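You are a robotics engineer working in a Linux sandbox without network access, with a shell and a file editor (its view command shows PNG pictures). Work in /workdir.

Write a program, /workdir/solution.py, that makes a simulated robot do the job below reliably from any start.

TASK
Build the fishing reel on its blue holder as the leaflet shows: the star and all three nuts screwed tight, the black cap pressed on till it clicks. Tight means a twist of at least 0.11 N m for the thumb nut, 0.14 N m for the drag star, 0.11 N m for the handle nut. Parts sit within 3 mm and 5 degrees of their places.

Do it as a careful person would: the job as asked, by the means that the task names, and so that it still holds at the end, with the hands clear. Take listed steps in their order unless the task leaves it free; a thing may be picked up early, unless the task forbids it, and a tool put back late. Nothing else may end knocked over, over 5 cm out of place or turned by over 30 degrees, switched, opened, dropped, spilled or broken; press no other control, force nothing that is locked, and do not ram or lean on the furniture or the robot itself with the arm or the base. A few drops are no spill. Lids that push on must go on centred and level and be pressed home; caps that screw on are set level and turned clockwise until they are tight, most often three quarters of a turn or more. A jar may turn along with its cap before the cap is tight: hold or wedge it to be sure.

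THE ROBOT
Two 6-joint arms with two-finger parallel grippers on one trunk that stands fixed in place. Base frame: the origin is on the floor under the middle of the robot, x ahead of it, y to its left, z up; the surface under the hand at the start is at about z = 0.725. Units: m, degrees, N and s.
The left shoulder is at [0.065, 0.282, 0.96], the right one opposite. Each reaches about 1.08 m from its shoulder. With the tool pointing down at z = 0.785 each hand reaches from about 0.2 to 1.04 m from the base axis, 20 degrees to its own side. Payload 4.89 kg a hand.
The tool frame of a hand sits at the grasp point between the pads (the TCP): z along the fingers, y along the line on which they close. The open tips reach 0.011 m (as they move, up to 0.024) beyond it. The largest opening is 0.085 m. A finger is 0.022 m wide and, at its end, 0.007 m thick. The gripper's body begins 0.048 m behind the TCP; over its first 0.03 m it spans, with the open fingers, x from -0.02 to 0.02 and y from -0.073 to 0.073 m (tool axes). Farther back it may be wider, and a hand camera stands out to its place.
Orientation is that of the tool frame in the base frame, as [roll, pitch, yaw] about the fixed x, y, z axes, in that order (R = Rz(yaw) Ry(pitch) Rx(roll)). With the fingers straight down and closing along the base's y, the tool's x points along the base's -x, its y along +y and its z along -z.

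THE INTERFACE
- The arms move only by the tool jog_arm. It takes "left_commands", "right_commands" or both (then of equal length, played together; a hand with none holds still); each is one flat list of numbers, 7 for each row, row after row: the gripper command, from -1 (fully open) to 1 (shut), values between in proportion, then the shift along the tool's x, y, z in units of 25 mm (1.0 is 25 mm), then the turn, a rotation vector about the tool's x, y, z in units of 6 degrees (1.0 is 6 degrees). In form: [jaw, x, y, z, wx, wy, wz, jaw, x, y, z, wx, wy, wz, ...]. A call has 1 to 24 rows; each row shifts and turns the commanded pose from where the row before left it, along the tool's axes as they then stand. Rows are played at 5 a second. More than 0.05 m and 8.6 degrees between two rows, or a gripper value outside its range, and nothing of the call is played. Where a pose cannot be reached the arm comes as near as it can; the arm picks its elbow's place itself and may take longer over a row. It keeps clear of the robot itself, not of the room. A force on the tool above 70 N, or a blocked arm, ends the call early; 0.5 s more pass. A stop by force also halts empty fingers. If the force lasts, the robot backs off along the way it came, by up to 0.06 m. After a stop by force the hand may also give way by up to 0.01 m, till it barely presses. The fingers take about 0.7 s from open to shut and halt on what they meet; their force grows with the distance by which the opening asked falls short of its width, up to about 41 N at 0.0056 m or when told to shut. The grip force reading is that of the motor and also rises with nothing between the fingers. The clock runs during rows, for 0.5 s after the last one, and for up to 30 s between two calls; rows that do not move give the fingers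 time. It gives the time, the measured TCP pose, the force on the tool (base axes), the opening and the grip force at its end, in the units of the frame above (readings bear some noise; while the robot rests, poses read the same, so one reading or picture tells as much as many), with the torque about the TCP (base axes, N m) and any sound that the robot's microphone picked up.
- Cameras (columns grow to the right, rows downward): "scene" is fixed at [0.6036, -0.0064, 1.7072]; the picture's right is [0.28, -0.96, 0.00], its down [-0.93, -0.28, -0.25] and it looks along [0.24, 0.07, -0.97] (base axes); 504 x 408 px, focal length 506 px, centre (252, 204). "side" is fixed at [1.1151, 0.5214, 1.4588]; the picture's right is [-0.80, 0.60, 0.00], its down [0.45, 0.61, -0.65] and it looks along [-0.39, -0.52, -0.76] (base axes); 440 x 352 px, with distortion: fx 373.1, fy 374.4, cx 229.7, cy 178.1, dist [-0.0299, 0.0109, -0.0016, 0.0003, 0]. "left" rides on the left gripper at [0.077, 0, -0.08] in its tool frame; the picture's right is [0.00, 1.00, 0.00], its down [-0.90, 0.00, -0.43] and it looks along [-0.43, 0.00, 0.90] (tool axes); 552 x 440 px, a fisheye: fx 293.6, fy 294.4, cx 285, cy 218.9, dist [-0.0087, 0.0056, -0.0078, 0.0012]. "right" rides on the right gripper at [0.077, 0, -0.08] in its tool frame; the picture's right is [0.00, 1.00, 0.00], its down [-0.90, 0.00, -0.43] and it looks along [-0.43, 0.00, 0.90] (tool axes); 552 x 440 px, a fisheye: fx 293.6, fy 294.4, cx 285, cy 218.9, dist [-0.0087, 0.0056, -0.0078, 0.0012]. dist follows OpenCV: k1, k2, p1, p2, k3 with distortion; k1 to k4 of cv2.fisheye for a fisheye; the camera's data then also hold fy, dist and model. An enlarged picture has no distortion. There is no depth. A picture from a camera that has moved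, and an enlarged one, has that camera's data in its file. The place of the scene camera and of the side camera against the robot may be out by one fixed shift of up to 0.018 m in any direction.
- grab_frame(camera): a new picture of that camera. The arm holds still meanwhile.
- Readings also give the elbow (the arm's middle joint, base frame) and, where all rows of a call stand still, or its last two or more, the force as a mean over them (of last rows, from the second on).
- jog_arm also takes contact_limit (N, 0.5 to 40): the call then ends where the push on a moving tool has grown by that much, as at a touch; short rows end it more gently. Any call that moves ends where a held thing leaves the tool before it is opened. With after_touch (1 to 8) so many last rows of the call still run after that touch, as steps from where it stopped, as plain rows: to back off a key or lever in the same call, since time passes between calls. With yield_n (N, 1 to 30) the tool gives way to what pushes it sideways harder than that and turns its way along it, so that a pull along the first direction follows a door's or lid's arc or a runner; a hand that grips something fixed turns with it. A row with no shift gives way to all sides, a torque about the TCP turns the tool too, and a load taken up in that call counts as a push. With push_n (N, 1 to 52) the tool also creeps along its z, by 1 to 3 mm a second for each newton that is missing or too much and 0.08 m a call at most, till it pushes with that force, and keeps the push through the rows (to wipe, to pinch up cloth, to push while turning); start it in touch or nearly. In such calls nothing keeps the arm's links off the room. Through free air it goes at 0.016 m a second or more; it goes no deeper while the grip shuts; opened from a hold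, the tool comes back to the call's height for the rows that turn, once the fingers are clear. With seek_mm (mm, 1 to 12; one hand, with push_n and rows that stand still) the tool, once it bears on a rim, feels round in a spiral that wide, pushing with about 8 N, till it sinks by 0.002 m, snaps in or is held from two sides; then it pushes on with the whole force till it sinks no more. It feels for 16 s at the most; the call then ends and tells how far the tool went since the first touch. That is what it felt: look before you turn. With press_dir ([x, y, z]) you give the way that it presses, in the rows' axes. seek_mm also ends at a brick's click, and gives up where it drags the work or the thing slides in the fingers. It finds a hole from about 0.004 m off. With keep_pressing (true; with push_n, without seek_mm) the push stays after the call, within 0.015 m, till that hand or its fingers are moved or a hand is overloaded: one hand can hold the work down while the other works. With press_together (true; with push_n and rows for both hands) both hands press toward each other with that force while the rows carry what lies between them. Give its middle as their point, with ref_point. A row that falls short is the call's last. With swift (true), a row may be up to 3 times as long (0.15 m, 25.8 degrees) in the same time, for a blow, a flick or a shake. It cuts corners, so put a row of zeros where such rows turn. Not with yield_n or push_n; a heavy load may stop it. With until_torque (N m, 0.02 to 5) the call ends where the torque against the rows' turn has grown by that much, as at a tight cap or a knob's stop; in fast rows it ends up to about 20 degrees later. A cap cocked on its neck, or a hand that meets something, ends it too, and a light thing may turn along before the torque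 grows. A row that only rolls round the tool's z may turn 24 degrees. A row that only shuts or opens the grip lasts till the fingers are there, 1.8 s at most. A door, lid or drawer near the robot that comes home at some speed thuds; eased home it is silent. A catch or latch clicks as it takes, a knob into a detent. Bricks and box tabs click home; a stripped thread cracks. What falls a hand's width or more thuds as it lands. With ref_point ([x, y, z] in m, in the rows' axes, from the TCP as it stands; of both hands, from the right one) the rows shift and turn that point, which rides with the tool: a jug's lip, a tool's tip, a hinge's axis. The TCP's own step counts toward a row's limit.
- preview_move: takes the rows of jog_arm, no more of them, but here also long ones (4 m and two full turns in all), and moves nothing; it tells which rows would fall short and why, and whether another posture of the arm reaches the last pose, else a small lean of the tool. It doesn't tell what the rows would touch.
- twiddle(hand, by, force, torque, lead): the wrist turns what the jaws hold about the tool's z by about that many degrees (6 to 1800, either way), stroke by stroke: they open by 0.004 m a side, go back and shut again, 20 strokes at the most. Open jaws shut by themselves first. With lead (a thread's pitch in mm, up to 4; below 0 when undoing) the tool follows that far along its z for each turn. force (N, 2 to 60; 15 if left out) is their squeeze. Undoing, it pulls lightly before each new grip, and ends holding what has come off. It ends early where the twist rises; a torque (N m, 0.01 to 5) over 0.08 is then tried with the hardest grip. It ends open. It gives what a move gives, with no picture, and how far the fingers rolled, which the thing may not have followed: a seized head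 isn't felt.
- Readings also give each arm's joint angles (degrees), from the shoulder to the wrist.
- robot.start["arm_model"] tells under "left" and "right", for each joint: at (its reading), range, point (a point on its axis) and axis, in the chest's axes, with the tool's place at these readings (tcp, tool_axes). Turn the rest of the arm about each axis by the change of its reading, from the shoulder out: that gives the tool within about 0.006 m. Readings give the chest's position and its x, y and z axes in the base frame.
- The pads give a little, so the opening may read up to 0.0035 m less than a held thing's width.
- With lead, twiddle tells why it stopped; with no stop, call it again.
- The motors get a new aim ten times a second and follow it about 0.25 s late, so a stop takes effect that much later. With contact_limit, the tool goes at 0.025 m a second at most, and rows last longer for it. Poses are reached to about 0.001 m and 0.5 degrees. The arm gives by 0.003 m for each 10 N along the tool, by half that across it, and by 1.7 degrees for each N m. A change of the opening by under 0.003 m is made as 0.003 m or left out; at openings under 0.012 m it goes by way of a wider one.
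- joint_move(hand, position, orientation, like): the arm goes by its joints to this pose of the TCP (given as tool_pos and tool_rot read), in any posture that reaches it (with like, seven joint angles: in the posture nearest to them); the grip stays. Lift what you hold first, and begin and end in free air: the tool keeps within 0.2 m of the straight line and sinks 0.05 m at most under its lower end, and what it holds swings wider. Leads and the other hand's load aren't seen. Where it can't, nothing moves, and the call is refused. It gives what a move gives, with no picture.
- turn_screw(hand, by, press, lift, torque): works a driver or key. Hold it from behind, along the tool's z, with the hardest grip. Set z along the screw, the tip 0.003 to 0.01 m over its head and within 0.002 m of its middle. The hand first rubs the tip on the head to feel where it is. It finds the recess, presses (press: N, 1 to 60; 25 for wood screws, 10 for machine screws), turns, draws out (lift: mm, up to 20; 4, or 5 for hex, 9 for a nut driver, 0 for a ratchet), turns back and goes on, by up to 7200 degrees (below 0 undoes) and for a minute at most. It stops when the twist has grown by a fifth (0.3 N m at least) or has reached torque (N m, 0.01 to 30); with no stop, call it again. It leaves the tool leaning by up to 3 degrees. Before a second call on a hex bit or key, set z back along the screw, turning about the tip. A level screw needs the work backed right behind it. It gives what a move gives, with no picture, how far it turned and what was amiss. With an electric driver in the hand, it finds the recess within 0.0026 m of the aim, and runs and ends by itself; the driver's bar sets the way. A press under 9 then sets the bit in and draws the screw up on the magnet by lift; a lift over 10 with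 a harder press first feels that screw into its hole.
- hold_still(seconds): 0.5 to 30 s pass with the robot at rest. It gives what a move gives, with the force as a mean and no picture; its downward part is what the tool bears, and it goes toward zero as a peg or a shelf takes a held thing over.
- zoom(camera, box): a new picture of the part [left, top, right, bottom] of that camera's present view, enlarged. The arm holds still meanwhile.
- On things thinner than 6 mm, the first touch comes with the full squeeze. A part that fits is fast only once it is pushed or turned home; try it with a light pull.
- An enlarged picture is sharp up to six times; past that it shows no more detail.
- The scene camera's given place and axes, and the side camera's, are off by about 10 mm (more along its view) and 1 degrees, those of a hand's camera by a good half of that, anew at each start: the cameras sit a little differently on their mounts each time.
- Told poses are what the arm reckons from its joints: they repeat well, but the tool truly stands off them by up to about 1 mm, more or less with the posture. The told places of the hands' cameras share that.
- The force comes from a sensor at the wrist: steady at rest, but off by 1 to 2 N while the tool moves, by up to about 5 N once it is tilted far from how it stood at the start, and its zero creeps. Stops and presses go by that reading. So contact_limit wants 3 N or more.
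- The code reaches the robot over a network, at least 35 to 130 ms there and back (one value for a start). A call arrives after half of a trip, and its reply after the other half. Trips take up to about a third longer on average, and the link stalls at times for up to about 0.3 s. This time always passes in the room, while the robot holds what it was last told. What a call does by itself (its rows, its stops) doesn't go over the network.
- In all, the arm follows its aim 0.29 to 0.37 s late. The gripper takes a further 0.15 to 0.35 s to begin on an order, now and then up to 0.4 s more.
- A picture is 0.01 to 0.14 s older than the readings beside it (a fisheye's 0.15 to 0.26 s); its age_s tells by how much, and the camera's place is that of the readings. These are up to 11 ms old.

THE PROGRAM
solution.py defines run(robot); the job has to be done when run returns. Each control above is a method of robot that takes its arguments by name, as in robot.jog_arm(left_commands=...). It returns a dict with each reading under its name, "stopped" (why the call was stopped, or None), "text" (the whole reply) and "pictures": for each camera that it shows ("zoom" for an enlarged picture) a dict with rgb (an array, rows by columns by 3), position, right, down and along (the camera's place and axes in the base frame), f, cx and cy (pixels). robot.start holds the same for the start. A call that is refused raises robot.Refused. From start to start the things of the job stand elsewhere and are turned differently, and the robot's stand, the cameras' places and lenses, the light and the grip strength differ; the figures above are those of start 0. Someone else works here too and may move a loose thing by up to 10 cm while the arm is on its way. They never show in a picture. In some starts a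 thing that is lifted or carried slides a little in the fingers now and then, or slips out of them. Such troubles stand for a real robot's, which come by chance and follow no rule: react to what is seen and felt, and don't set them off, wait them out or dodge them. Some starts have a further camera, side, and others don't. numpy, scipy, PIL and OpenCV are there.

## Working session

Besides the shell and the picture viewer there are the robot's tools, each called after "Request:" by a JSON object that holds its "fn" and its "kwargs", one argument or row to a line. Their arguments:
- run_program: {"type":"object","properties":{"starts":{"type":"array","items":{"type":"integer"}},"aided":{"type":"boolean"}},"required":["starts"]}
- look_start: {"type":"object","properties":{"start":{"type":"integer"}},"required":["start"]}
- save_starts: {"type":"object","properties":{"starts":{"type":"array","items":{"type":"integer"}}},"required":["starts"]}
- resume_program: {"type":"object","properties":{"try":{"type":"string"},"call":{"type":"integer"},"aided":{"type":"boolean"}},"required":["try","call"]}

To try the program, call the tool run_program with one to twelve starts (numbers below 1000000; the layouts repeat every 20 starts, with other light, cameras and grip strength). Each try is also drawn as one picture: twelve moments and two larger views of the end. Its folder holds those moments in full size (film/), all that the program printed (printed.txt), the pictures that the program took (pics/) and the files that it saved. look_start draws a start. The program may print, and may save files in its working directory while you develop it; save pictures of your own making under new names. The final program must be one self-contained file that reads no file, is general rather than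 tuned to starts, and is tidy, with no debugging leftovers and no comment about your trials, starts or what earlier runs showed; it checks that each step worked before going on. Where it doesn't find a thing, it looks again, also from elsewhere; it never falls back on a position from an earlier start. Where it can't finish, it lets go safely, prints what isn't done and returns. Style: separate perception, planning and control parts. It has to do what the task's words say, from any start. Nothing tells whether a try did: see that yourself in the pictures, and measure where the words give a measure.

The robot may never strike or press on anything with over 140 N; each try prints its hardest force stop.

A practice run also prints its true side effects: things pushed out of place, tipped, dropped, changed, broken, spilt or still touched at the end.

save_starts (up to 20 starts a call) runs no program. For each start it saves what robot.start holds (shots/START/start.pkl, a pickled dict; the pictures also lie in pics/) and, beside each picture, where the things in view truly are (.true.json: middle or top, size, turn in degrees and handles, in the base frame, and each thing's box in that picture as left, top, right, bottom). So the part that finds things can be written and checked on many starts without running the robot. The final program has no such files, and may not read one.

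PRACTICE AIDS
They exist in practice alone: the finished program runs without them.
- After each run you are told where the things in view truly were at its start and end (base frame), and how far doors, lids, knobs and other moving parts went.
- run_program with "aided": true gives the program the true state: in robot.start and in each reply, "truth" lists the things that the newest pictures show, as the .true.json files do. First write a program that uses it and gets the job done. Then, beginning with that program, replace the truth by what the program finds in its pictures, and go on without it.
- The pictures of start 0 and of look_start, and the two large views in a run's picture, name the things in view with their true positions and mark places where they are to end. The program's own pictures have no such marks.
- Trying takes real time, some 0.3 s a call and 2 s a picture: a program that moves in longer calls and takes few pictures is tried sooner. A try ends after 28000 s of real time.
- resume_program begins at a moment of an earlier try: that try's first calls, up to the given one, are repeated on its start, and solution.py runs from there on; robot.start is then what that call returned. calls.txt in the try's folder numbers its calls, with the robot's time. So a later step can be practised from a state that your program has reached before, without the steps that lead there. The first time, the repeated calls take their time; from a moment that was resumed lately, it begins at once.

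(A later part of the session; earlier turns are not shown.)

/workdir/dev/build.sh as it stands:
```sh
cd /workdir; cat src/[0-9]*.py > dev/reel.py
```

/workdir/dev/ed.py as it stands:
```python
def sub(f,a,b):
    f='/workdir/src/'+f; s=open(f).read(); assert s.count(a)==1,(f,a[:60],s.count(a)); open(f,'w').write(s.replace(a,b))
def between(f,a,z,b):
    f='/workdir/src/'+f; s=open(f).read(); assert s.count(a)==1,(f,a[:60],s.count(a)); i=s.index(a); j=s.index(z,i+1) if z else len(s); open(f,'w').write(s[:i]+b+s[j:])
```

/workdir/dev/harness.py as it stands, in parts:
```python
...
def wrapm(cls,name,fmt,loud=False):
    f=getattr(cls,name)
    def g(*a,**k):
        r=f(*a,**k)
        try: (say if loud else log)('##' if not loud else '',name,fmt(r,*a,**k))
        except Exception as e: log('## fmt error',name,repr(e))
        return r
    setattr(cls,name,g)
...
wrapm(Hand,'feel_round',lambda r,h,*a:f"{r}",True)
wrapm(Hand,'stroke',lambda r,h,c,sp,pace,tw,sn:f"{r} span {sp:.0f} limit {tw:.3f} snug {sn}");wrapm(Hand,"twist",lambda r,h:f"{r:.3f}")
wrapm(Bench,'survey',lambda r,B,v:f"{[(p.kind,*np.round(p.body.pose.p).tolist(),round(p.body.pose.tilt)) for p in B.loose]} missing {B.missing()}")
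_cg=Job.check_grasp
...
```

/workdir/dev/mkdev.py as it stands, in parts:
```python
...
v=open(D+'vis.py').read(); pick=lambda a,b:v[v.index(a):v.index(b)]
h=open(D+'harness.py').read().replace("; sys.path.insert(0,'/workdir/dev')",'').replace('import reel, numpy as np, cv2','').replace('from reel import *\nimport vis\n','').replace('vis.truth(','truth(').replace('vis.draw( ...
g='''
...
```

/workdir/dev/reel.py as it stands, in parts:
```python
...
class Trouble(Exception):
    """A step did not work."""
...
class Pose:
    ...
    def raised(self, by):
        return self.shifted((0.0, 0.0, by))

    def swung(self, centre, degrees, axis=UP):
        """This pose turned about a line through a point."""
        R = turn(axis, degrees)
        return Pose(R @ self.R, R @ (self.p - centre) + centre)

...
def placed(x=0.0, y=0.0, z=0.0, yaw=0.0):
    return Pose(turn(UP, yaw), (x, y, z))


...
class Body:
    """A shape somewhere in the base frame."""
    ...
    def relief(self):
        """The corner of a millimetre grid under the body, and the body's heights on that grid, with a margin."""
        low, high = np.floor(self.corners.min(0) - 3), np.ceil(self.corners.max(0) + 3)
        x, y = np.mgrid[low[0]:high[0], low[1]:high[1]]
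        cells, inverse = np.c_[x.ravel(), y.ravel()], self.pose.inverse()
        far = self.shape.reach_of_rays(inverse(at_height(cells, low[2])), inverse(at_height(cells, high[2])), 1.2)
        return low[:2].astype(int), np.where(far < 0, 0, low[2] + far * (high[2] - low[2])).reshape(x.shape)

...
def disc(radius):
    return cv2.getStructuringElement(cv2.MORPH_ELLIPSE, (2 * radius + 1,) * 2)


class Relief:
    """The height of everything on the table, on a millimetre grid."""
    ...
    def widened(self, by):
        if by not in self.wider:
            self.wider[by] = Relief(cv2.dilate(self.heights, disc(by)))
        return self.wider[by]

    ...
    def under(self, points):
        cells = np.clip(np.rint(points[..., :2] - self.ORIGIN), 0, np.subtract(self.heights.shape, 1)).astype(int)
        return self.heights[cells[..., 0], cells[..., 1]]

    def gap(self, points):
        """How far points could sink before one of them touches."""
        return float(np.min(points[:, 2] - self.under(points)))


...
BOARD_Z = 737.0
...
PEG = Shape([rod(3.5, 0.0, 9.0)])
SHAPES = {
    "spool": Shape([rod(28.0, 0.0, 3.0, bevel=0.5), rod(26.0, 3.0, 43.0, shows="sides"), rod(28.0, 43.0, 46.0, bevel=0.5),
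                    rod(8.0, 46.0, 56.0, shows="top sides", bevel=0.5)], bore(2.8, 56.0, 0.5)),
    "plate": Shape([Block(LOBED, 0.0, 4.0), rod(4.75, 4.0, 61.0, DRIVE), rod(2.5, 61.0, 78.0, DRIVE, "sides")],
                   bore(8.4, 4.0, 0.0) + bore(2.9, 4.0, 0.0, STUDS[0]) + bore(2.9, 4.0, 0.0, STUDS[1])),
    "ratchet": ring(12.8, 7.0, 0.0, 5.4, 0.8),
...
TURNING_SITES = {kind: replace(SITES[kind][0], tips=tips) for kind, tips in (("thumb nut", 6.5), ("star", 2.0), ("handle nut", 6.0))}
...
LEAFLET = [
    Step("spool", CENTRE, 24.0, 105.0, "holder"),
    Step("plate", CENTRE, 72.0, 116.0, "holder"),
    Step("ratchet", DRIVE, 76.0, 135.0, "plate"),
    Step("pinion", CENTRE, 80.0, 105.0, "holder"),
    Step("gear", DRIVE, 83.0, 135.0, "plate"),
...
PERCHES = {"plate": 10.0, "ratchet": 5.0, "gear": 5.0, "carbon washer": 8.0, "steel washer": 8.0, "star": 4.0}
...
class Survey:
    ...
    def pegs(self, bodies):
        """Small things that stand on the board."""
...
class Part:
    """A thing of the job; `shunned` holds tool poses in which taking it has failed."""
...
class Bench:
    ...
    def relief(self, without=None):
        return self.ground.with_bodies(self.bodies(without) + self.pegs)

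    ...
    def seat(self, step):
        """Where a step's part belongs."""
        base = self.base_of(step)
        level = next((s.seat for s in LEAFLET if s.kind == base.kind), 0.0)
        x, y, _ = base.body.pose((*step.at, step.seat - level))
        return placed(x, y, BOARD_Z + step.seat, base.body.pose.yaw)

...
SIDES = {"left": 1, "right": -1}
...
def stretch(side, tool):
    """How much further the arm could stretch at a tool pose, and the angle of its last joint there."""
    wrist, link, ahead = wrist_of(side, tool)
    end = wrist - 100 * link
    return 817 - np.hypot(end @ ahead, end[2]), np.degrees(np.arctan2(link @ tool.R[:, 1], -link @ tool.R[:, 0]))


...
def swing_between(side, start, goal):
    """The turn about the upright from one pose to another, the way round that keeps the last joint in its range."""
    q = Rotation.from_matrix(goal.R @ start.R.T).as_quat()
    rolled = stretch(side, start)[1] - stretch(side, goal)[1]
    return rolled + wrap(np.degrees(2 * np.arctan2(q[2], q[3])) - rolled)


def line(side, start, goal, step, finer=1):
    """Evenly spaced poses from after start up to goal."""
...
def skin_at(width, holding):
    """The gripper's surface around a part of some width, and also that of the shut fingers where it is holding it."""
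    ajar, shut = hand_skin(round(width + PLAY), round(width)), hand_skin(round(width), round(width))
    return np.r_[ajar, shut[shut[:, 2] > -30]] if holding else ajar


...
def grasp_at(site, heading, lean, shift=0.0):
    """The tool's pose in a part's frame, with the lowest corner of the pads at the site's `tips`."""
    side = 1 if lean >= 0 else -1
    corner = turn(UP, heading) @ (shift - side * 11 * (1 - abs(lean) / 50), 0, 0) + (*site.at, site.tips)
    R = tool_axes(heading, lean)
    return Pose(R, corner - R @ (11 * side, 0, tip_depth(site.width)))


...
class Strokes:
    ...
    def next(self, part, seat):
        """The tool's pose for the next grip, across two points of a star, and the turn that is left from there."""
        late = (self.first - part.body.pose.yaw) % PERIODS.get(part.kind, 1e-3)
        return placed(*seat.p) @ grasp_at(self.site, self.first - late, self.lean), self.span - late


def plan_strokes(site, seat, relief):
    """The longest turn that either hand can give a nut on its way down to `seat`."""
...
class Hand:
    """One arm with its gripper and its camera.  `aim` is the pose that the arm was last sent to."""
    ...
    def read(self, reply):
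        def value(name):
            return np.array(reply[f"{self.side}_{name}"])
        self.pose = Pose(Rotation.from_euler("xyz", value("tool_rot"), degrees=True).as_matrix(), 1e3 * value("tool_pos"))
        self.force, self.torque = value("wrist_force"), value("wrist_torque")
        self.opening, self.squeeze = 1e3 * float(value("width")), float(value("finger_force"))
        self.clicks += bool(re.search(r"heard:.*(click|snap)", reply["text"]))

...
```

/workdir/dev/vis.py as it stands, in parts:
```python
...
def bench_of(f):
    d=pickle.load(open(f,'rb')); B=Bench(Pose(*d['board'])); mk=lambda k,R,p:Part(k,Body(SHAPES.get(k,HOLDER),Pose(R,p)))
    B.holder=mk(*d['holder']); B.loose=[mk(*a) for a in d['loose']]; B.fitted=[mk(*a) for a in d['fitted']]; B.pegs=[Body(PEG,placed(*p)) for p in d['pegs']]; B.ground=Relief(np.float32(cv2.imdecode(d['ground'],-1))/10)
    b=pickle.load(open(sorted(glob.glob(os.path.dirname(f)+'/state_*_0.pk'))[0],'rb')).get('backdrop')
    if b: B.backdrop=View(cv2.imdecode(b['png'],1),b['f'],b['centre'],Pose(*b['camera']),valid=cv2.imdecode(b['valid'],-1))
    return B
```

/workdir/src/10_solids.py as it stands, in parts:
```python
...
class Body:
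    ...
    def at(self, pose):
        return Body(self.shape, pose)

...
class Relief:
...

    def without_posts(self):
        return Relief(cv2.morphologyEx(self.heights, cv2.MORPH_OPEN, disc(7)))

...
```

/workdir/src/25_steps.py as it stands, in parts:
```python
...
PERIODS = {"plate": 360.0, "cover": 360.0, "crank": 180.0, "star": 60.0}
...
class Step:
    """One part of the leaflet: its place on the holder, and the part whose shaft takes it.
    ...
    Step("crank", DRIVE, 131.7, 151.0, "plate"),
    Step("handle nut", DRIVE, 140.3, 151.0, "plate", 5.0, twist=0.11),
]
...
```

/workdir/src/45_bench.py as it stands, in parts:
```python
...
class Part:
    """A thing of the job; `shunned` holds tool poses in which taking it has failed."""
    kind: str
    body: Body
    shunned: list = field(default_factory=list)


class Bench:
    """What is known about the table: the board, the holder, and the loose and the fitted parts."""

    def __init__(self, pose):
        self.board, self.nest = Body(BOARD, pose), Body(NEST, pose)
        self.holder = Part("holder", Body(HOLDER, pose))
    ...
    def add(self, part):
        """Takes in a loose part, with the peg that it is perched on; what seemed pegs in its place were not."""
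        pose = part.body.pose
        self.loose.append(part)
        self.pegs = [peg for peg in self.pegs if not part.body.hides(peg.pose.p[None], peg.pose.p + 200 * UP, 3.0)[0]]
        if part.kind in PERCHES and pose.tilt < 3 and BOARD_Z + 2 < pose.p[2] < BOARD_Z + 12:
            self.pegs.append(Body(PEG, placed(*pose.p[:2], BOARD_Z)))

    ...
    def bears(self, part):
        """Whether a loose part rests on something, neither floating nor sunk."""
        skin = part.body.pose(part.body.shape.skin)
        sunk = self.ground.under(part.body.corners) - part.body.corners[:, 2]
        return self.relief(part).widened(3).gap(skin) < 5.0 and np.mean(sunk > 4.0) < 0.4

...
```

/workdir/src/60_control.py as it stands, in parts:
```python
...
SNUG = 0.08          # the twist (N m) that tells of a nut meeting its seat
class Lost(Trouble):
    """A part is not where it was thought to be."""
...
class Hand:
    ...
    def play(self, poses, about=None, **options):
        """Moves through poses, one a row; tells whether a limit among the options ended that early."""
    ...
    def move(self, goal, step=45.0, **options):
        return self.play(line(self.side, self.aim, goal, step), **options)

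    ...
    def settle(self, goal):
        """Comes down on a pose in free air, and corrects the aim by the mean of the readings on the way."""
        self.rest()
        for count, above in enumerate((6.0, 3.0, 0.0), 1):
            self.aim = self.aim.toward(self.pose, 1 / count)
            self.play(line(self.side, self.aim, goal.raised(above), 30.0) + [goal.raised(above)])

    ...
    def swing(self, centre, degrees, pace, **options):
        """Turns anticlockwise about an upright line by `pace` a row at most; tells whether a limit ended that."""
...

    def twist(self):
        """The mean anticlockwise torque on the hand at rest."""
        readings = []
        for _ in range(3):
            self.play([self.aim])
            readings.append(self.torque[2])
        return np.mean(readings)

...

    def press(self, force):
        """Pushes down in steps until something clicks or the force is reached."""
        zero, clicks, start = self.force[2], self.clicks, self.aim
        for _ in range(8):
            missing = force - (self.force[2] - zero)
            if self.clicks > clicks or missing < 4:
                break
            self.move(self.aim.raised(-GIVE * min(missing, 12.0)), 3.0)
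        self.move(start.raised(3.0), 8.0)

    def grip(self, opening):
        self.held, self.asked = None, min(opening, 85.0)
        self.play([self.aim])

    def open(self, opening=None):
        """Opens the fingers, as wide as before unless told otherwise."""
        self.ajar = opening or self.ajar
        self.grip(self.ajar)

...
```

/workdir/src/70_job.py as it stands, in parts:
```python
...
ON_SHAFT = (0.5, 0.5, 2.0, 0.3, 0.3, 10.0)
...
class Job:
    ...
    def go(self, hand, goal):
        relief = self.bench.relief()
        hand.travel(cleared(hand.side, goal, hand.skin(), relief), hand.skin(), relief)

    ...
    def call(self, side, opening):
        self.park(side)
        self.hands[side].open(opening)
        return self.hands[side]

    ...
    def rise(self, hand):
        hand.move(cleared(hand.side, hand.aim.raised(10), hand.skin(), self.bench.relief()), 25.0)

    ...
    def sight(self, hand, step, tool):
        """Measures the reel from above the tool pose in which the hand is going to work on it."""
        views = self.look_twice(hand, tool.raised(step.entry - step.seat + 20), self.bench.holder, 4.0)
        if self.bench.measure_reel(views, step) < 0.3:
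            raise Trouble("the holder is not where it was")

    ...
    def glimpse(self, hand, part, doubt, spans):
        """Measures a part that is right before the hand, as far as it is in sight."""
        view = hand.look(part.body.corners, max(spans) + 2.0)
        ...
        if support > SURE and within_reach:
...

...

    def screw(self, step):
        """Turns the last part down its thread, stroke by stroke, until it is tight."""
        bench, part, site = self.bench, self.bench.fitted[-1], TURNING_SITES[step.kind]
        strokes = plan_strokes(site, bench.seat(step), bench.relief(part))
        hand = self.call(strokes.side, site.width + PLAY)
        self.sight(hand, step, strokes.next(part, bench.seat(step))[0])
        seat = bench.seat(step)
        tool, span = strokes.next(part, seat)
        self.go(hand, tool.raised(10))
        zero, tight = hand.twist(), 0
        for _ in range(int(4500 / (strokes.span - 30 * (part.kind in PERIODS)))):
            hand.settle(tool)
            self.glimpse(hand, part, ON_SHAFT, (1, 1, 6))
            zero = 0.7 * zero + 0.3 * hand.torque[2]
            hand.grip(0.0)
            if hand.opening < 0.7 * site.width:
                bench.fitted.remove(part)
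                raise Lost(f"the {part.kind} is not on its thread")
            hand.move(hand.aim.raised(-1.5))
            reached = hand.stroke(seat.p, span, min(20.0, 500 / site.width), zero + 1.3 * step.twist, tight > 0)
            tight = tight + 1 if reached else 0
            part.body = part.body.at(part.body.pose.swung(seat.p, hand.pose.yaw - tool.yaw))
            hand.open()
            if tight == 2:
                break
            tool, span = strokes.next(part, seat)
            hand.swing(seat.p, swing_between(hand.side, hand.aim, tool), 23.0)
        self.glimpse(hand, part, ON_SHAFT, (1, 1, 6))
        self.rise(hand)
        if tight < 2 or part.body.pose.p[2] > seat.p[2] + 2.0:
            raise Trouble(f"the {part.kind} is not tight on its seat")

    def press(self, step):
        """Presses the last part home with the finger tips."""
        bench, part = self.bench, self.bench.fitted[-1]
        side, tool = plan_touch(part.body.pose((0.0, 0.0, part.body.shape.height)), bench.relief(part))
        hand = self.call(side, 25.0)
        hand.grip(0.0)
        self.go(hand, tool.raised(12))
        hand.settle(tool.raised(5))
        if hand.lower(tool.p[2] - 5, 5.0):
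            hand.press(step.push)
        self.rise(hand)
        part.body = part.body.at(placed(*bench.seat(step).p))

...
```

```bash
cd /workdir/dev; cat > t_ps.py <<'E'
import glob,sys,pickle
from reel import *
import vis, reel
np.set_printoptions(suppress=True,precision=1)
for d in sorted(glob.glob('../runs/023_start*')):
    out=[]
    for n in (11,12,14,16):
        fs=sorted(glob.glob(f'{d}/state_*_{n}.pk'))
        if not fs: continue
        B=vis.bench_of(fs[0]); step=LEAFLET[n]; seat=B.seat(step)
        part=Part(step.kind,Body(SHAPES[step.kind],seat.raised(5))); B.fitted.append(part)
        site=TURNING_SITES[step.kind]; rel=B.relief(part); s=plan_strokes(site,seat,rel)
        g=[rel.gap((placed(*seat.p)@grasp_at(site,h,0))(skin_at(site.width,True))) for h in range(-180,180,5)]
        res={sd:min(stretch(sd,placed(*seat.p)@grasp_at(site,0,0))[0],99) for sd in SIDES}
        out.append(f"{n}:{s.side[0]} l{s.lean} s{s.span:.0f} gap{min(g):.1f}({np.sum(np.array(g)<=0)}) res{max(res.values()):.0f}")
    print(d[-3:],' | '.join(out))
E
python3 t_ps.py
```

```text
101 11:l l0 s320 gap1.3(0) res99 | 12:l l0 s320 gap1.0(0) res43 | 14:r l0 s320 gap3.3(0) res79 | 16:r l0 s320 gap5.0(0) res72
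103 11:r l0 s320 gap1.3(0) res99 | 12:r l0 s320 gap1.8(0) res81 | 14:r l0 s315 gap3.3(0) res99 | 16:r l0 s315 gap5.0(0) res99
106 11:l l0 s320 gap1.3(0) res99 | 12:l l0 s320 gap0.8(0) res43 | 14:r l0 s320 gap3.3(0) res79 | 16:r l0 s320 gap5.0(0) res72
108 11:l l0 s320 gap1.3(0) res75 | 12:r l0 s320 gap2.1(0) res15 | 14:r l0 s320 gap3.3(0) res56 | 16:r l0 s320 gap5.0(0) res50
110 11:l l0 s320 gap1.3(0) res99 | 12:l l3 s230 gap-5.7(2) res43 | 14:r l0 s320 gap3.3(0) res78 | 16:r l0 s320 gap5.0(0) res73
112 11:l l0 s320 gap1.3(0) res99 | 12:l l0 s320 gap2.5(0) res43 | 14:r l0 s320 gap3.3(0) res78 | 16:r l0 s320 gap5.0(0) res72
113 11:l l0 s320 gap1.3(0) res99 | 12:l l0 s315 gap0.8(0) res60 | 14:l l0 s320 gap2.7(0) res99 | 16:l l0 s320 gap5.0(0) res96
114 11:l l0 s320 gap1.3(0) res36 | 12:l l12 s95 gap1.7(0) res-24 | 14:l l18 s150 gap2.5(0) res-8
115 11:r l0 s320 gap1.3(0) res96 | 12:r l0 s320 gap1.8(0) res35 | 14:r l0 s320 gap3.3(0) res75 | 16:r l0 s320 gap5.0(0) res69
116 11:r l0 s320 gap1.3(0) res31 | 12:r l18 s115 gap2.0(0) res-30
```

```bash
cd /workdir/dev; cat > t_ps2.py <<'E'
import glob,sys,pickle
from reel import *
import vis, reel
np.set_printoptions(suppress=True,precision=1)
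for f,n in (('113/state_0552_11',11),('113/state_0652_11',11),('113/state_0811_13',12),('110/state_*_13',12),('101/state_*_13',12),('112/state_*_13',12)):
    B=vis.bench_of(glob.glob('../runs/023_start'+f+'.pk')[0]); step=LEAFLET[n]; seat=B.seat(step); part=B.fitted[n]
    site=TURNING_SITES[step.kind]; rel=B.relief(part); s=plan_strokes(site,seat,rel)
    print(f,s.side,s.lean,s.span,'seat',seat.p,'holder',B.holder.body.pose.p,[(p.kind,p.body.pose.p) for p in B.fitted if p.kind in('plate','cover','sleeve')])
    for h in range(-180,0,5):
        sk=skin_at(site.width,True); P=(placed(*seat.p)@grasp_at(site,h,0))(sk); g=P[:,2]-rel.under(P); i=g.argmin()
        if g[i]<0.5: print('  ',h,round(g[i],1),'tool pt',sk[i],'rel',P[i]-B.holder.body.pose.p, 'eroded',round(Relief(cv2.erode(rel.heights,disc(1))).gap(P),1))
E
python3 t_ps2.py
```

```text
113/state_0552_11 left 18 225.0 seat [757.3 -43.2 843. ] holder [790.6 -49.1 736. ] [('plate', array([790. , -48.9, 808.6])), ('sleeve', array([789.8, -72.8, 837. ])), ('cover', array([790. , -48.9, 813.1]))]
   -130 -5.8 tool pt [11.  20.  24.6] rel [-10.9   1.5 113.6] eroded 5.2
   -70 -5.8 tool pt [-11.   20.   24.6] rel [-10.8   2.4 113.6] eroded 5.2
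113/state_0652_11 left 21 220.0 seat [757.2 -43.8 843. ] holder [790.6 -49.6 736.4] [('plate', array([790. , -49.3, 809.1])), ('sleeve', array([789.9, -73.3, 837.5])), ('cover', array([790. , -49.3, 813.6]))]
   -130 -6.3 tool pt [11.  20.  24.6] rel [-10.9   1.4 113.1] eroded 4.7
113/state_0811_13 left 0 315.0 seat [824.4 -44.  843. ] holder [790.9 -49.9 736. ] [('plate', array([790.3, -49.6, 808.7])), ('sleeve', array([790.2, -73.6, 837. ])), ('cover', array([790.3, -49.6, 813.1]))]
110/state_*_13 left 3 230.0 seat [823.6   6.  843. ] holder [790.2   0.3 735.5] [('plate', array([790.8,   0.8, 808.2])), ('sleeve', array([790.7, -23.1, 836.4])), ('cover', array([790.8,   0.8, 812.7]))]
   -105 -5.4 tool pt [-11.  -20.   24.6] rel [ 11.3   0.2 114. ] eroded 1.6
101/state_*_13 left 3 225.0 seat [822.8   5.7 843. ] holder [789.5  -0.4 735.6] [('plate', array([790.1,  -0.4, 808.5])), ('sleeve', array([790.4, -23.9, 837.8])), ('cover', array([790.1,  -0.4, 813.3]))]
   -110 -6.0 tool pt [-11.  -20.   24.6] rel [ 10.7   2.6 114. ] eroded 2.9
   -50 -6.0 tool pt [ 11.  -20.   24.6] rel [ 10.9   1.7 114. ] eroded 4.2
112/state_*_13 left 0 320.0 seat [823.5   5.2 843. ] holder [789.9  -0.6 735.2] [('plate', array([790.6,  -0.5, 808.3])), ('sleeve', array([790.5, -24.6, 836.6])), ('cover', array([790.6,  -0.5, 812.1]))]
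```

```bash
cd /workdir/dev; cat > /tmp/e1.py <<'E'
from ed import *
sub('10_solids.py','''    def without_posts(self):''','''    def without_margin(self):
        return Relief(cv2.erode(self.heights, disc(1)))

    def without_posts(self):''')
between('60_control.py','    def twist(self):','    def press(self, force):','''    def twist(self, centre):
        """The anticlockwise torque on the hand about an upright line."""
        return self.torque[2] + np.cross(self.pose.p - centre, self.force)[2] / 1e3

    def spin(self, centre, span, pace, limit):
        """Turns what is held clockwise and lets go; tells whether it has resisted."""
        stopped = self.swing(centre, -span, pace, until_torque=limit)
        loaded = self.twist(centre)
        self.open()
        return stopped or loaded - self.twist(centre) > SNUG

    def tighten(self, centre, pace, zero, enough):
        """Turns what is held clockwise in small steps and lets go; returns the greatest twist that it has borne.

        `zero` is the twist on the open hand.  The steps end once the twist is enough.
        """
        twists = [zero]
        while len(twists) < 10 and twists[-1] - zero < enough:
            self.swing(centre, -pace, 8.0)
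            twists.append(self.twist(centre))
        self.open()
        self.play([self.aim])
        return max(twists - np.linspace(zero, self.twist(centre), len(twists)))

''')
between('70_job.py','    def screw(self, step):','    def press(self, step):','''    def screw(self, step):
        """Spins the last part down its thread, stroke by stroke, and tightens it until it has twice borne its twist."""
        bench, part, site = self.bench, self.bench.fitted[-1], TURNING_SITES[step.kind]
        strokes = plan_strokes(site, bench.seat(step), bench.relief(part).without_margin())
        hand, pace = self.call(strokes.side, site.width + PLAY), min(20.0, 500 / site.width)
        self.sight(hand, step, strokes.next(part, bench.seat(step))[0])
        seat = bench.seat(step)
        tool, span = strokes.next(part, seat)
        self.go(hand, tool.raised(10))
        snug, limit, tight = False, SNUG, 0
        for _ in range(int(5000 / (strokes.span - 30 * (part.kind in PERIODS)))):
            hand.settle(tool)
            self.glimpse(hand, part, ON_SHAFT, (1, 1, 6))
            zero = hand.twist(seat.p)
            hand.grip(0.0)
            if hand.opening < 0.7 * site.width:
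                bench.fitted.remove(part)
                raise Lost(f"the {part.kind} is not on its thread")
            hand.move(hand.aim.raised(-1.5))
            if snug:
                twist = hand.tighten(seat.p, 0.3 * pace, zero, 1.4 * step.twist)
                snug = twist > 0.7 * SNUG
                tight = (tight + (twist > step.twist)) * snug
                limit = limit if snug else min(limit + 0.05, 0.2)
            else:
                snug = hand.spin(seat.p, span, pace, limit)
                limit = max(limit - 0.01, SNUG)
            part.body = part.body.at(part.body.pose.swung(seat.p, hand.pose.yaw - tool.yaw))
            if tight == 2:
                break
            tool, span = strokes.next(part, seat)
            hand.swing(seat.p, swing_between(hand.side, hand.aim, tool), 23.0)
        self.glimpse(hand, part, ON_SHAFT, (1, 1, 6))
        self.rise(hand)
        if tight < 2 or part.body.pose.p[2] > seat.p[2] + 2.5:
            raise Trouble(f"the {part.kind} is not tight on its seat")

''')
sub('25_steps.py','Step("handle nut", DRIVE, 140.3, 151.0, "plate", 5.0, twist=0.11)','Step("handle nut", DRIVE, 141.0, 151.0, "plate", 4.5, twist=0.11)')
E
python3 /tmp/e1.py; cat ed.py; grep -n "def screw" -B3 -A3 ../src/70_job.py; grep -n "def press" -B3 ../src/70_job.py ../src/60_control.py; grep -h "descend handle nut\|descend star\|descend thumb" ../runs/023_start*/log.txt ../runs/020_start*/log.txt| cut -c1-80 | sort | head -60
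```

```text
def sub(f,a,b):
    f='/workdir/src/'+f; s=open(f).read(); assert s.count(a)==1,(f,a[:60],s.count(a)); open(f,'w').write(s.replace(a,b))
def between(f,a,z,b):
    f='/workdir/src/'+f; s=open(f).read(); assert s.count(a)==1,(f,a[:60],s.count(a)); i=s.index(a); j=s.index(z,i+1) if z else len(s); open(f,'w').write(s[:i]+b+s[j:])
324-        bench.fitted.append(part)
325-        part.body = part.body.at(placed(*bench.seat(step).p, part.body.pose.yaw).raised(step.proud))
326-
327:    def screw(self, step):
328-        """Turns the last part down its thread, stroke by stroke, until it is tight."""
329-        bench, part, site = self.bench, self.bench.fitted[-1], TURNING_SITES[step.kind]
330-        strokes = plan_strokes(site, bench.seat(step), bench.relief(part))
../src/70_job.py-356-        if tight < 2 or part.body.pose.p[2] > seat.p[2] + 2.0:
../src/70_job.py-357-            raise Trouble(f"the {part.kind} is not tight on its seat")
../src/70_job.py-358-
../src/70_job.py:359:    def press(self, step):
--
../src/60_control.py-165-            span -= (start.yaw - self.aim.yaw + 10) % 360 - 10
../src/60_control.py-166-        return False
../src/60_control.py-167-
../src/60_control.py:168:    def press(self, force):
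## descend handle nut True at [ 0.02 -0.42  4.03] hand [-0.12 -0.34  4.03]
## descend handle nut True at [-0.06  0.09  4.48] hand [-0.19  0.1   4.48]
## descend handle nut True at [-0.13  0.01  5.71] hand [-0.25  0.    5.7 ]
## descend handle nut True at [-0.14  0.05  5.95] hand [-0.03  0.02  5.94]
## descend handle nut True at [-0.21 -0.14  5.65] hand [-0.26 -0.2   5.65]
## descend handle nut True at [-0.31 -0.02  5.16] hand [-0.19 -0.06  5.15]
## descend handle nut True at [-0.31 -0.19  5.8 ] hand [-0.27 -0.14  5.8 ]
## descend handle nut True at [-0.41 -0.06  4.83] hand [-0.47  0.09  4.81]
## descend star True at [ 0.39 -0.23  2.51] hand [ 0.4  -0.14  2.51]
## descend star True at [ 0.43 -0.    2.55] hand [0.49 0.07 2.56]
## descend star True at [ 0.48 -0.06  3.79] hand [ 0.51 -0.02  3.8 ]
## descend star True at [-0.07 -0.03  3.69] hand [ 0.09 -0.06  3.69]
## descend star True at [-0.09 -0.    3.72] hand [-0.09  0.06  3.72]
## descend star True at [-0.18 -0.38  3.72] hand [-0.16 -0.33  3.72]
## descend star True at [-0.2  -0.26  3.69] hand [-0.16 -0.24  3.7 ]
## descend star True at [-0.23  0.12  4.02] hand [-0.16  0.14  4.02]
## descend star True at [0.06 0.04 3.85] hand [0.04 0.09 3.85]
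## descend star True at [0.14 0.27 3.2 ] hand [0.13 0.22 3.2 ]
## descend star True at [1.02 0.07 2.37] hand [1.11 0.15 2.37]
## descend thumb nut False at [-0.17  0.51  8.62] hand [0.95 1.5  8.42]
## descend thumb nut False at [0.4  0.28 9.04] hand [1.58 2.24 8.84]
## descend thumb nut True at [ 0.01 -0.12  3.24] hand [-0.13  0.    3.23]
## descend thumb nut True at [ 0.03 -0.31  4.71] hand [ 0.1  -0.28  4.72]
## descend thumb nut True at [ 0.15 -0.33  4.39] hand [ 0.11 -0.49  4.37]
## descend thumb nut True at [ 0.49 -0.33  6.99] hand [ 0.48 -0.44  6.99]
## descend thumb nut True at [-0.    0.14  4.5 ] hand [-0.01  0.16  4.5 ]
## descend thumb nut True at [-0.02  0.55  4.59] hand [-0.07  0.61  4.6 ]
## descend thumb nut True at [-0.03  0.27  4.66] hand [-0.06  0.24  4.66]
## descend thumb nut True at [-0.05  0.32  4.91] hand [-0.14  0.26  4.9 ]
## descend thumb nut True at [-0.06 -0.08  4.03] hand [-0.03 -0.17  4.03]
## descend thumb nut True at [-0.07  0.01  3.19] hand [-0.05  0.04  3.19]
## descend thumb nut True at [-0.07 -0.02  3.88] hand [-0.07 -0.11  3.88]
## descend thumb nut True at [-0.09  0.37  4.56] hand [-0.07  0.29  4.56]
## descend thumb nut True at [-0.17  0.12  4.81] hand [-0.27  0.07  4.81]
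## descend thumb nut True at [-0.18 -0.04  4.23] hand [-0.1   0.01  4.23]
## descend thumb nut True at [-0.2   0.1   4.98] hand [-0.3   0.04  4.98]
## descend thumb nut True at [-0.2   0.22  5.16] hand [-0.12  0.22  5.16]
## descend thumb nut True at [-0.2  -0.09  4.78] hand [-0.17 -0.16  4.78]
## descend thumb nut True at [-0.21 -0.18  4.67] hand [-0.29 -0.14  4.67]
## descend thumb nut True at [-0.23 -0.28  4.37] hand [-0.35 -0.29  4.37]
## descend thumb nut True at [-0.25 -0.35  3.6 ] hand [-0.23 -0.4   3.6 ]
## descend thumb nut True at [-0.26  0.09  4.63] hand [-0.19  0.14  4.63]
## descend thumb nut True at [-0.27  0.09  4.62] hand [-0.15  0.11  4.63]
## descend thumb nut True at [-0.31  0.07  4.25] hand [-0.37  0.    4.25]
## descend thumb nut True at [-0.33  0.06  4.37] hand [-0.36  0.24  4.36]
## descend thumb nut True at [-0.33 -0.02  3.74] hand [-0.39  0.1   3.74]
## descend thumb nut True at [-0.37  0.04  4.82] hand [-0.47  0.03  4.82]
## descend thumb nut True at [-0.37 -0.17  5.67] hand [-0.26 -0.29  5.67]
## descend thumb nut True at [-0.47  0.25  4.81] hand [-0.36  0.15  4.81]
## descend thumb nut True at [-0.47 -0.11  4.48] hand [-0.54 -0.08  4.46]
## descend thumb nut True at [0.03 0.2  4.99] hand [0.07 0.15 4.99]
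## descend thumb nut True at [0.05 0.05 4.03] hand [-0.02  0.06  4.03]
## descend thumb nut True at [0.07 0.14 3.11] hand [-0.01  0.1   3.11]
## descend thumb nut True at [0.43 0.55 3.89] hand [0.58 0.58 3.89]
## descend thumb nut True at [0.59 0.42 3.62] hand [0.6  0.36 3.62]
## descend thumb nut True at [0.67 0.16 4.28] hand [0.93 0.13 4.28]Traceback (most recent call last):
  File "/tmp/e1.py", line 1, in <module>
    from ed import *
ModuleNotFoundError: No module named 'ed'
```

```bash
cd /workdir/dev; PYTHONPATH=. python3 /tmp/e1.py && python3 - <<'E'
s=open('harness.py').read()
a=s[s.index("wrapm(Hand,'stroke'"):s.index("wrapm(Bench,'survey'")]
s=s.replace(a,'''wrapm(Hand,'spin',lambda r,h,c,sp,pace,lim:f"{r} span {sp:.0f} limit {lim:.2f} lean {180-h.aim.tilt:.0f}");wrapm(Hand,"tighten",lambda r,h,c,p,z,e:f"{r:.3f} zero {z:.3f} after {h.twist(c):.3f}")\n''')
open('harness.py','w').write(s)
E
sh build.sh; cat t_fake.py; python3 t_fake.py 6 2>&1 | tail -20
```

```text
# kinematic dry run: no pictures, perfect perception
from t_plan import *
import reel, traceback
class Fake:
    class Refused(Exception): pass
    def __init__(s,sn):
        s.start=pickle.load(open(f'/workdir/shots/{sn}/start.pkl','rb')); s.n=0; s.t=0; s.turned=0; s.ct=0
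        s.P={k:Pose(Rotation.from_euler('xyz',s.start[k+'_tool_rot'],degrees=True).as_matrix(),1e3*np.array(s.start[k+'_tool_pos'])) for k in SIDES}; s.w={k:85 for k in SIDES}; s.J=None; s.worst={}
    def jog_arm(s,**k):
        side='left' if 'left_commands' in k else 'right'; rows=np.reshape(k[side+'_commands'],(-1,7)); assert 1<=len(rows)<=24; s.n+=1; s.t+=0.2*len(rows)+0.6
        pt=np.array(k.get('ref_point',[0,0,0]))*1e3; stop=None; text=''; h=s.J.hands[side]; F=0
        fr=[f.name for f in traceback.extract_stack()]; rel=s.J.bench.relief(s.J.load.part if s.J.load else s.J.sought if 'take' in fr else s.J.bench.fitted[-1] if s.J.bench.fitted and ('screw' in fr or 'press' in fr) else None)
        for r in rows:
            R=Rotation.from_rotvec(r[4:]*6,degrees=True).as_matrix(); d=pt+r[1:4]*25-R@pt
            pure=np.abs(r[1:6]).max()<1e-6
            if np.linalg.norm(d)>50 or np.linalg.norm(r[4:])*6>(24 if pure else 8.6): raise s.Refused(f'row {r}')
            s.P[side]=T=s.P[side]@Pose(R,d); res,roll=stretch(side,T)
            if res<1 or abs(roll)>172: print('  limit',fr[-6:-2],res,roll)
            g=rel.gap(T(hand_skin(round(s.w[side]),round(s.w[side]))))
            if g<-0.5 and 'open' not in fr and 'press' not in fr: key=(len(s.J.bench.fitted),*fr[-6:-3]); s.worst[key]=min(s.worst.get(key,0),round(g,1))
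            if 'until_torque' in k:
                s.turned+=np.linalg.norm(r[4:])*6; s.ct+=.2
                if s.turned>2170: stop='asked'; s.k=getattr(s,'k',0)+1; s.turned=2165 if s.k%3 else 0; break
        s.w[side]=w=85*(1-r[0])/2; sq=0
        grip='shut_on' in fr or fr[-5:-3]==['screw','grip']
        if grip: s.hw=(TURNING_SITES[s.J.bench.fitted[-1].kind] if 'screw' in fr else SITES[s.J.sought.kind][0]).width
        if w<1 and 'press' not in fr and (grip or h.held or 'screw' in fr): s.w[side]=s.hw; sq=34
        if 'press' in fr and 'lower' in fr: stop='asked'; text='heard: snap'
        if 'screw' in fr and stop: p=s.J.bench.fitted[-1]; p.body=p.body.at(placed(*p.body.pose.p[:2],737+LEAFLET[len(s.J.bench.fitted)-1].seat,p.body.pose.yaw))
        o=dict(stopped=stop,text=text); T=s.P[side]
        o.update({f'{side}_tool_pos':T.p/1e3,f'{side}_tool_rot':Rotation.from_matrix(T.R).as_euler('xyz',degrees=True),f'{side}_wrist_force':[0,0,0],f'{side}_wrist_torque':[0,0,0],f'{side}_width':s.w[side]/1e3,f'{side}_finger_force':sq}); return o
reel.Hand.look=lambda s,*a:s.rest(); reel.track=lambda v,b,*a:(0.9,b); reel.refine=lambda v,b,*a:(0.9,b)
def twist(h):
    h.k=getattr(h,'k',0)+1; return 0*(traceback.extract_stack()[-2].line.startswith('if'))
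reel.Hand.twist=twist
for sn in map(int,sys.argv[1:]):
    r=Fake(sn); J=r.J=Job(r); t=time.process_time()
    def prep(): J.park(); J.bench=bench(sn)
    J.prepare=prep; J.build(); print(sn,'calls',r.n,'sim',round(r.t),'contact',round(r.ct),'cpu',round(time.process_time()-t),'fitted',len(J.bench.fitted),r.worst)
                    ~~~~~~~^^
  File "/workdir/dev/reel.py", line 2172, in build
    self.persist(done, step)
    ~~~~~~~~~~~~^^^^^^^^^^^^
  File "/workdir/dev/reel.py", line 2157, in persist
    self.search(step, near)
    ~~~~~~~~~~~^^^^^^^^^^^^
  File "/workdir/dev/reel.py", line 1925, in search
    bench, survey = self.bench, Survey(self.scan(), self.bench.board)
                                       ~~~~~~~~~^^
  File "/workdir/dev/reel.py", line 1837, in scan
    return self.overhead.scan(centre - (215, 440), centre + (200, 440))
           ~~~~~~~~~~~~~~~~~~^^^^^^^^^^^^^^^^^^^^^^^^^^^^^^^^^^^^^^^^^^
  File "/workdir/dev/reel.py", line 1731, in scan
    whole, down = self.glance(), Pose([[0, 1, 0], [1, 0, 0], [0, 0, -1]], self.camera.p)
                  ~~~~~~~~~~~^^
  File "/workdir/dev/reel.py", line 1727, in glance
    return view_of(self.robot.grab_frame(camera="scene")["pictures"]["scene"], self.camera)
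                   ^^^^^^^^^^^^^^^^^^^^^
AttributeError: 'Fake' object has no attribute 'grab_frame'
```

```bash
cd /workdir/dev; python3 t_fake.py 6 2>&1 | head -5; cat t_plan.py | head -30
```

```text
Step 2, plate: the plate is not where it was
Traceback (most recent call last):
  File "/workdir/dev/t_fake.py", line 39, in <module>
    J.prepare=prep; J.build(); print(sn,'calls',r.n,'sim',round(r.t),'contact',round(r.ct),'cpu',round(time.process_time()-t),'fitted',len(J.bench.fitted),r.worst)
                    ~~~~~~~^^
import sys; sys.path.insert(0,'/workdir/dev')
from vis import *
import json
HS={0:(840,50),3:(790,-100),4:(790,100),7:(890,-100),8:(840,-50),11:(790,-50),13:(790,-50),14:(890,50),15:(840,-100),17:(840,-100),16:(890,-50),19:(790,50)}
def bench(s):
    H=placed(*HS.get(s%20,(790,0)),737); B=Bench(H)
    for k,T,t in truth(json.load(open(f'/workdir/shots/{s}/pics/000_scene.true.json'))): B.loose.append(Part(k,Body(SHAPES[k],T)))
    B.loose.append(Part('handle nut',Body(SHAPES['handle nut'],H@placed(-100,-77,0))))
    x,y=np.indices(Relief.SIZE)+(Relief.ORIGIN-B.board.pose.p[:2])[:,None,None]; B.lay_ground((x>132)&(abs(y)<200)&(s%20 not in(3,11)))
    return B
def d(c): return f'{c.side[0]}{180-c.grasp.tilt:.0f}'+(f' c{c.cost:.1f}' if c.cost>1.5 else '')
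def one(s):
    B=bench(s); out=[]; t=time.process_time()
    for p in B.loose:
        if hemmed_in(B,p):
            st=[st for st in LEAFLET if st.kind==p.kind][0]; r=plan_relay(B,p,st)
            out.append(f'EARLY {p.kind} '+(d(r) if r else 'FAIL'))
            if r: p.body=p.body.at(r.goal)
    for st in LEAFLET:
        ps=[p for p in B.loose if p.kind==st.kind]; seat=B.seat(st)
        if ps:
            p=ps[0]; c=plan_fitting(B,p,st); tag=''
            if not c:
                r=plan_relay(B,p,st); tag='RELAY '+(f'{d(r)} {(r.goal.p-B.board.pose.p)[:2].round()} t{r.goal.tilt:.0f} ' if r else 'FAIL ')
                if r: p.body=p.body.at(r.goal); c=plan_fitting(B,p,st)
            B.loose.remove(p)
            o=f'{st.kind[:3]} {tag}'+(d(c) if c else 'NONE')
        else: p=Part(st.kind,Body(SHAPES[st.kind],seat)); o=st.kind[:5]+' unseen'
        p.body=p.body.at(seat); B.fitted.append(p)
        if st.twist: k=plan_strokes(TURNING_SITES[st.kind],seat,B.relief(p)); o+=f' [{k.side[0]}{k.lean} {k.span:.0f}]'
```

```bash
cd /workdir/dev; cat > /tmp/e2.py <<'E'
from ed import *
sub('45_bench.py','''    shunned: list = field(default_factory=list)

''','''    shunned: list = field(default_factory=list)

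    @property
    def perched(self):
        """Whether it lies as if on one of the board's pegs."""
        return self.kind in PERCHES and self.body.pose.tilt < 3 and 2 < self.body.pose.p[2] - BOARD_Z < 12

''')
sub('45_bench.py','''        pose = part.body.pose
        self.loose.append(part)''','''        self.loose.append(part)''')
sub('45_bench.py','''        if part.kind in PERCHES and pose.tilt < 3 and BOARD_Z + 2 < pose.p[2] < BOARD_Z + 12:
            self.pegs.append(Body(PEG, placed(*pose.p[:2], BOARD_Z)))''','''        if part.perched:
            self.pegs.append(Body(PEG, placed(*part.body.pose.p[:2], BOARD_Z)))''')
sub('45_bench.py','''        return self.relief(part).widened(3).gap(skin) < 5.0 and np.mean(sunk > 4.0) < 0.4''','''        return (part.perched or self.relief(part).widened(3).gap(skin) < 5.0) and np.mean(sunk > 4.0) < 0.4''')
E
PYTHONPATH=. python3 /tmp/e2.py; sh build.sh; python3 - <<'E'
s=open('t_fake.py').read()
s=s.replace("if s.turned>2170: stop='asked'; s.k=getattr(s,'k',0)+1; s.turned=2165 if s.k%3 else 0; break","if s.turned>2170: stop='asked'; s.turned=0; break")
a=s[s.index("def twist(h):"):s.index("for sn in map")]
s=s.replace(a,"reel.Hand.twist=lambda h,c:0.1*(h.asked<1 and 'tighten' in [f.name for f in traceback.extract_stack()])*np.random.uniform(1,2.4)\n")
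open('t_fake.py','w').write(s)
E
timeout 550 python3 t_fake.py 6 13 7 14 16 2>&1 | tail -20
```

```text
6 calls 843 sim 1199 contact 111 cpu 67 fitted 17 {}
13 calls 851 sim 1229 contact 110 cpu 77 fitted 17 {}
7 calls 948 sim 1359 contact 145 cpu 81 fitted 17 {(13, 'do', 'screw', 'swing'): -0.9}
14 calls 1184 sim 1675 contact 191 cpu 92 fitted 17 {(10, 'descend', 'lower', 'move'): -0.6, (10, 'descend', 'check_grasp', 'rest'): -0.6, (13, 'do', 'screw', 'swing'): -0.5}
16 calls 1124 sim 1591 contact 179 cpu 100 fitted 17 {}
```

```bash
cd /workdir; cat runs/023_start115/printed.txt | cut -c1-200 | head; grep -n "DO 3 " runs/023_start115/log.txt; awk '/## DO 3 /{c++} c>=1' runs/023_start115/log.txt | awk '/## DO 4 /{exit} {print}' | grep -v " zoom " | cut -c1-190 | sed -n 14,70p
```

```text
[201 t293 468s] Step 4, pinion: the pinion does not sit in its place
[360 t519 876s] SLID carbon washer [ 0.02 -0.01  6.53] [0.   0.02 0.  ]
[1037 t1506 4814s] END fitted 17 rss 308
                                                                                                                                                                                                        
197:## DO 3 pinion call 168 real 395
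244:## DO 3 pinion call 205 real 474
 183 t271 +1s r jog2 p[919.1 -72.7 788.9] r[179.9 3.0 180.0] F[0.0 0.3 0.4] T[-0.02 0.03 0.02] w21.6 g0 
 184 t272 +1s r jog2 p[918.7 -72.1 786.0] r[-179.6 3.0 180.0] F[0.4 0.3 0.4] T[-0.04 0.08 0.01] w21.6 g0 
 185 t274 +1s r jog2 p[918.7 -72.0 782.9] r[-179.6 3.0 180.0] F[0.2 0.2 0.5] T[-0.03 0.04 0.01] w21.6 g0 
 186 t275 +2s r jog5 p[918.2 -72.2 764.5] r[-179.6 3.0 180.0] F[0.1 0.1 0.4] T[0.0 0.04 0.02] w21.6 g0 {'contact_limit': 6.0}
 187 t277 +2s r jog1 p[918.2 -72.3 764.5] r[179.9 3.0 180.0] F[0.2 0.1 0.5] T[-0.02 0.05 0.01] w12.3 g44 
     track pinion views[188] s=0.00 at [913.26 -72.18 736.94] yaw 0.2 tilt 0.0 moved [0. 0. 0.] 0.0 cpu 0.0
## take pinion right lean 3 cost 2.0 grasp err [-0.42 -0.15 -0.11] 0.2
 189 t279 +3s r jog7 p[918.3 -72.4 782.7] r[179.9 3.0 180.0] F[0.3 -0.1 0.0] T[0.0 0.06 0.0] w12.3 g44 {'contact_limit': 7.0}
 190 t283 +6s r jog15 p[840.6 -93.7 883.4] r[179.9 2.8 -89.5] F[0.9 -0.2 0.4] T[0.05 0.13 0.02] w12.3 g44 
 191 t284 +1s r jog1 p[840.6 -93.6 883.4] r[179.9 2.8 -89.6] F[0.8 0.1 0.3] T[0.0 0.12 0.02] w12.3 g44 
     track pinion views[192] s=0.81 at [840.76 -98.84 855.64] yaw 90.6 tilt 0.2 moved [ 0.24 -0.19 -0.22] 0.0 cpu 0.1
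 193 t285 +2s r jog2 p[841.0 -94.9 881.2] r[179.9 2.8 -89.6] F[0.6 0.1 0.2] T[0.0 0.09 0.01] w12.3 g43 
 194 t286 +2s r jog2 p[840.9 -95.1 878.4] r[179.8 3.3 -89.6] F[0.4 -0.4 0.5] T[0.05 0.07 0.01] w12.3 g44 
 195 t287 +2s r jog2 p[839.9 -95.0 875.6] r[179.8 3.3 -89.6] F[0.6 0.1 0.2] T[0.02 0.09 0.02] w12.3 g44 
 196 t289 +6s r jog7 p[840.1 -95.2 844.2] r[179.9 3.3 -89.6] F[0.4 0.1 0.9] T[0.01 0.06 0.02] w12.3 g43 {'contact_limit': 6.0}
 197 t290 +5s r jog1 p[840.0 -95.2 844.2] r[179.9 3.3 -89.5] F[1.0 0.1 1.1] T[0.01 0.1 0.02] w12.3 g43 
     track pinion views[198] s=0.00 at [ 840.16 -100.19  816.4 ] yaw 90.7 tilt 0.3 moved [0. 0. 0.] 0.0 cpu 0.0
## descend pinion True at [-0.46 -0.51 -0.6 ] hand [-0.47 -0.64 -0.58]
 199 t291 +4s r jog1 p[839.9 -94.9 843.2] r[179.9 3.3 -89.5] F[0.7 0.0 0.1] T[0.02 0.09 0.02] w22.4 g0 
     track pinion views[200] s=0.70 at [840.98 -98.84 826.56] yaw 91.4 tilt 0.0 moved [0.35 0.85 9.56] 0.9 cpu 0.1
 201 t293 +1s r jog2 p[840.0 -95.0 877.8] r[179.9 3.3 -89.6] F[0.5 -0.1 -0.1] T[0.02 0.05 0.0] w22.4 g0 
## Step 4, pinion: the pinion does not sit in its place
 202 t294 +1s r jog1 p[840.0 -94.9 877.7] r[179.9 3.3 -89.5] F[0.4 -0.2 -0.5] T[0.04 0.04 0.01] w22.4 g0 
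 203 t294 +1s r jog1 p[840.0 -95.1 887.8] r[179.9 3.3 -89.5] F[0.5 -0.4 -0.1] T[0.08 0.07 0.0] w22.4 g0 
 204 t295 +1s r jog1 p[839.9 -95.1 887.7] r[179.9 3.3 -89.5] F[0.6 0.0 -0.3] T[0.02 0.1 0.0] w22.4 g0 
 205 t299 +3s r jog16 p[429.3 -428.1 1002.4] r[-179.9 0.1 -180.0] F[0.6 0.6 -0.1] T[-0.07 0.09 0.0] w22.4 g0 
## DO 3 pinion call 205 real 474
 206 t303 +3s r jog1 p[429.7 -428.1 1002.6] r[-179.8 0.1 -180.0] F[0.3 0.6 0.0] T[-0.08 0.05 0.01] w22.4 g0 
 207 t307 +4s r jog16 p[842.8 -94.4 919.3] r[-179.8 -0.2 -164.9] F[0.3 -0.3 -0.5] T[0.06 0.06 0.01] w22.4 g0 
 208 t308 +1s r jog1 p[842.7 -94.7 919.3] r[-179.8 -0.2 -164.9] F[-0.1 -0.1 -0.1] T[0.02 -0.01 0.01] w22.4 g0 
 210 t311 +3s r jog10 p[842.5 -94.3 889.5] r[179.7 -0.1 -104.5] F[0.3 0.0 0.4] T[0.03 0.05 0.02] w22.4 g0 
 211 t312 +1s r jog1 p[842.5 -94.3 889.7] r[179.7 -0.1 -104.6] F[0.5 -0.2 0.4] T[0.05 0.07 0.02] w22.4 g0 
     track holder views[209, 212] s=0.82 at [840.65 -99.93 735.47] yaw 0.3 tilt 0.1 moved [-0.02 -0.24 -0.27] 0.1 cpu 0.3
 213 t315 +3s r jog8 p[844.4 -93.7 887.0] r[180.0 0.0 -63.6] F[0.4 0.4 0.0] T[-0.04 0.05 0.01] w22.4 g0 
 214 t316 +1s r jog1 p[844.4 -93.7 886.9] r[180.0 0.0 -63.7] F[0.4 0.7 0.2] T[-0.09 0.05 0.02] w22.4 g0 
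 216 t318 +3s r jog10 p[844.4 -93.8 886.8] r[-179.9 0.0 -123.0] F[0.3 0.0 0.4] T[0.02 0.06 0.01] w22.4 g0 
     track pinion views[215, 217] s=0.71 at [840.3  -99.85 816.46] yaw 91.3 tilt 0.0 moved [ -0.68  -1.02 -10.1 ] 0.2 cpu 0.2
```

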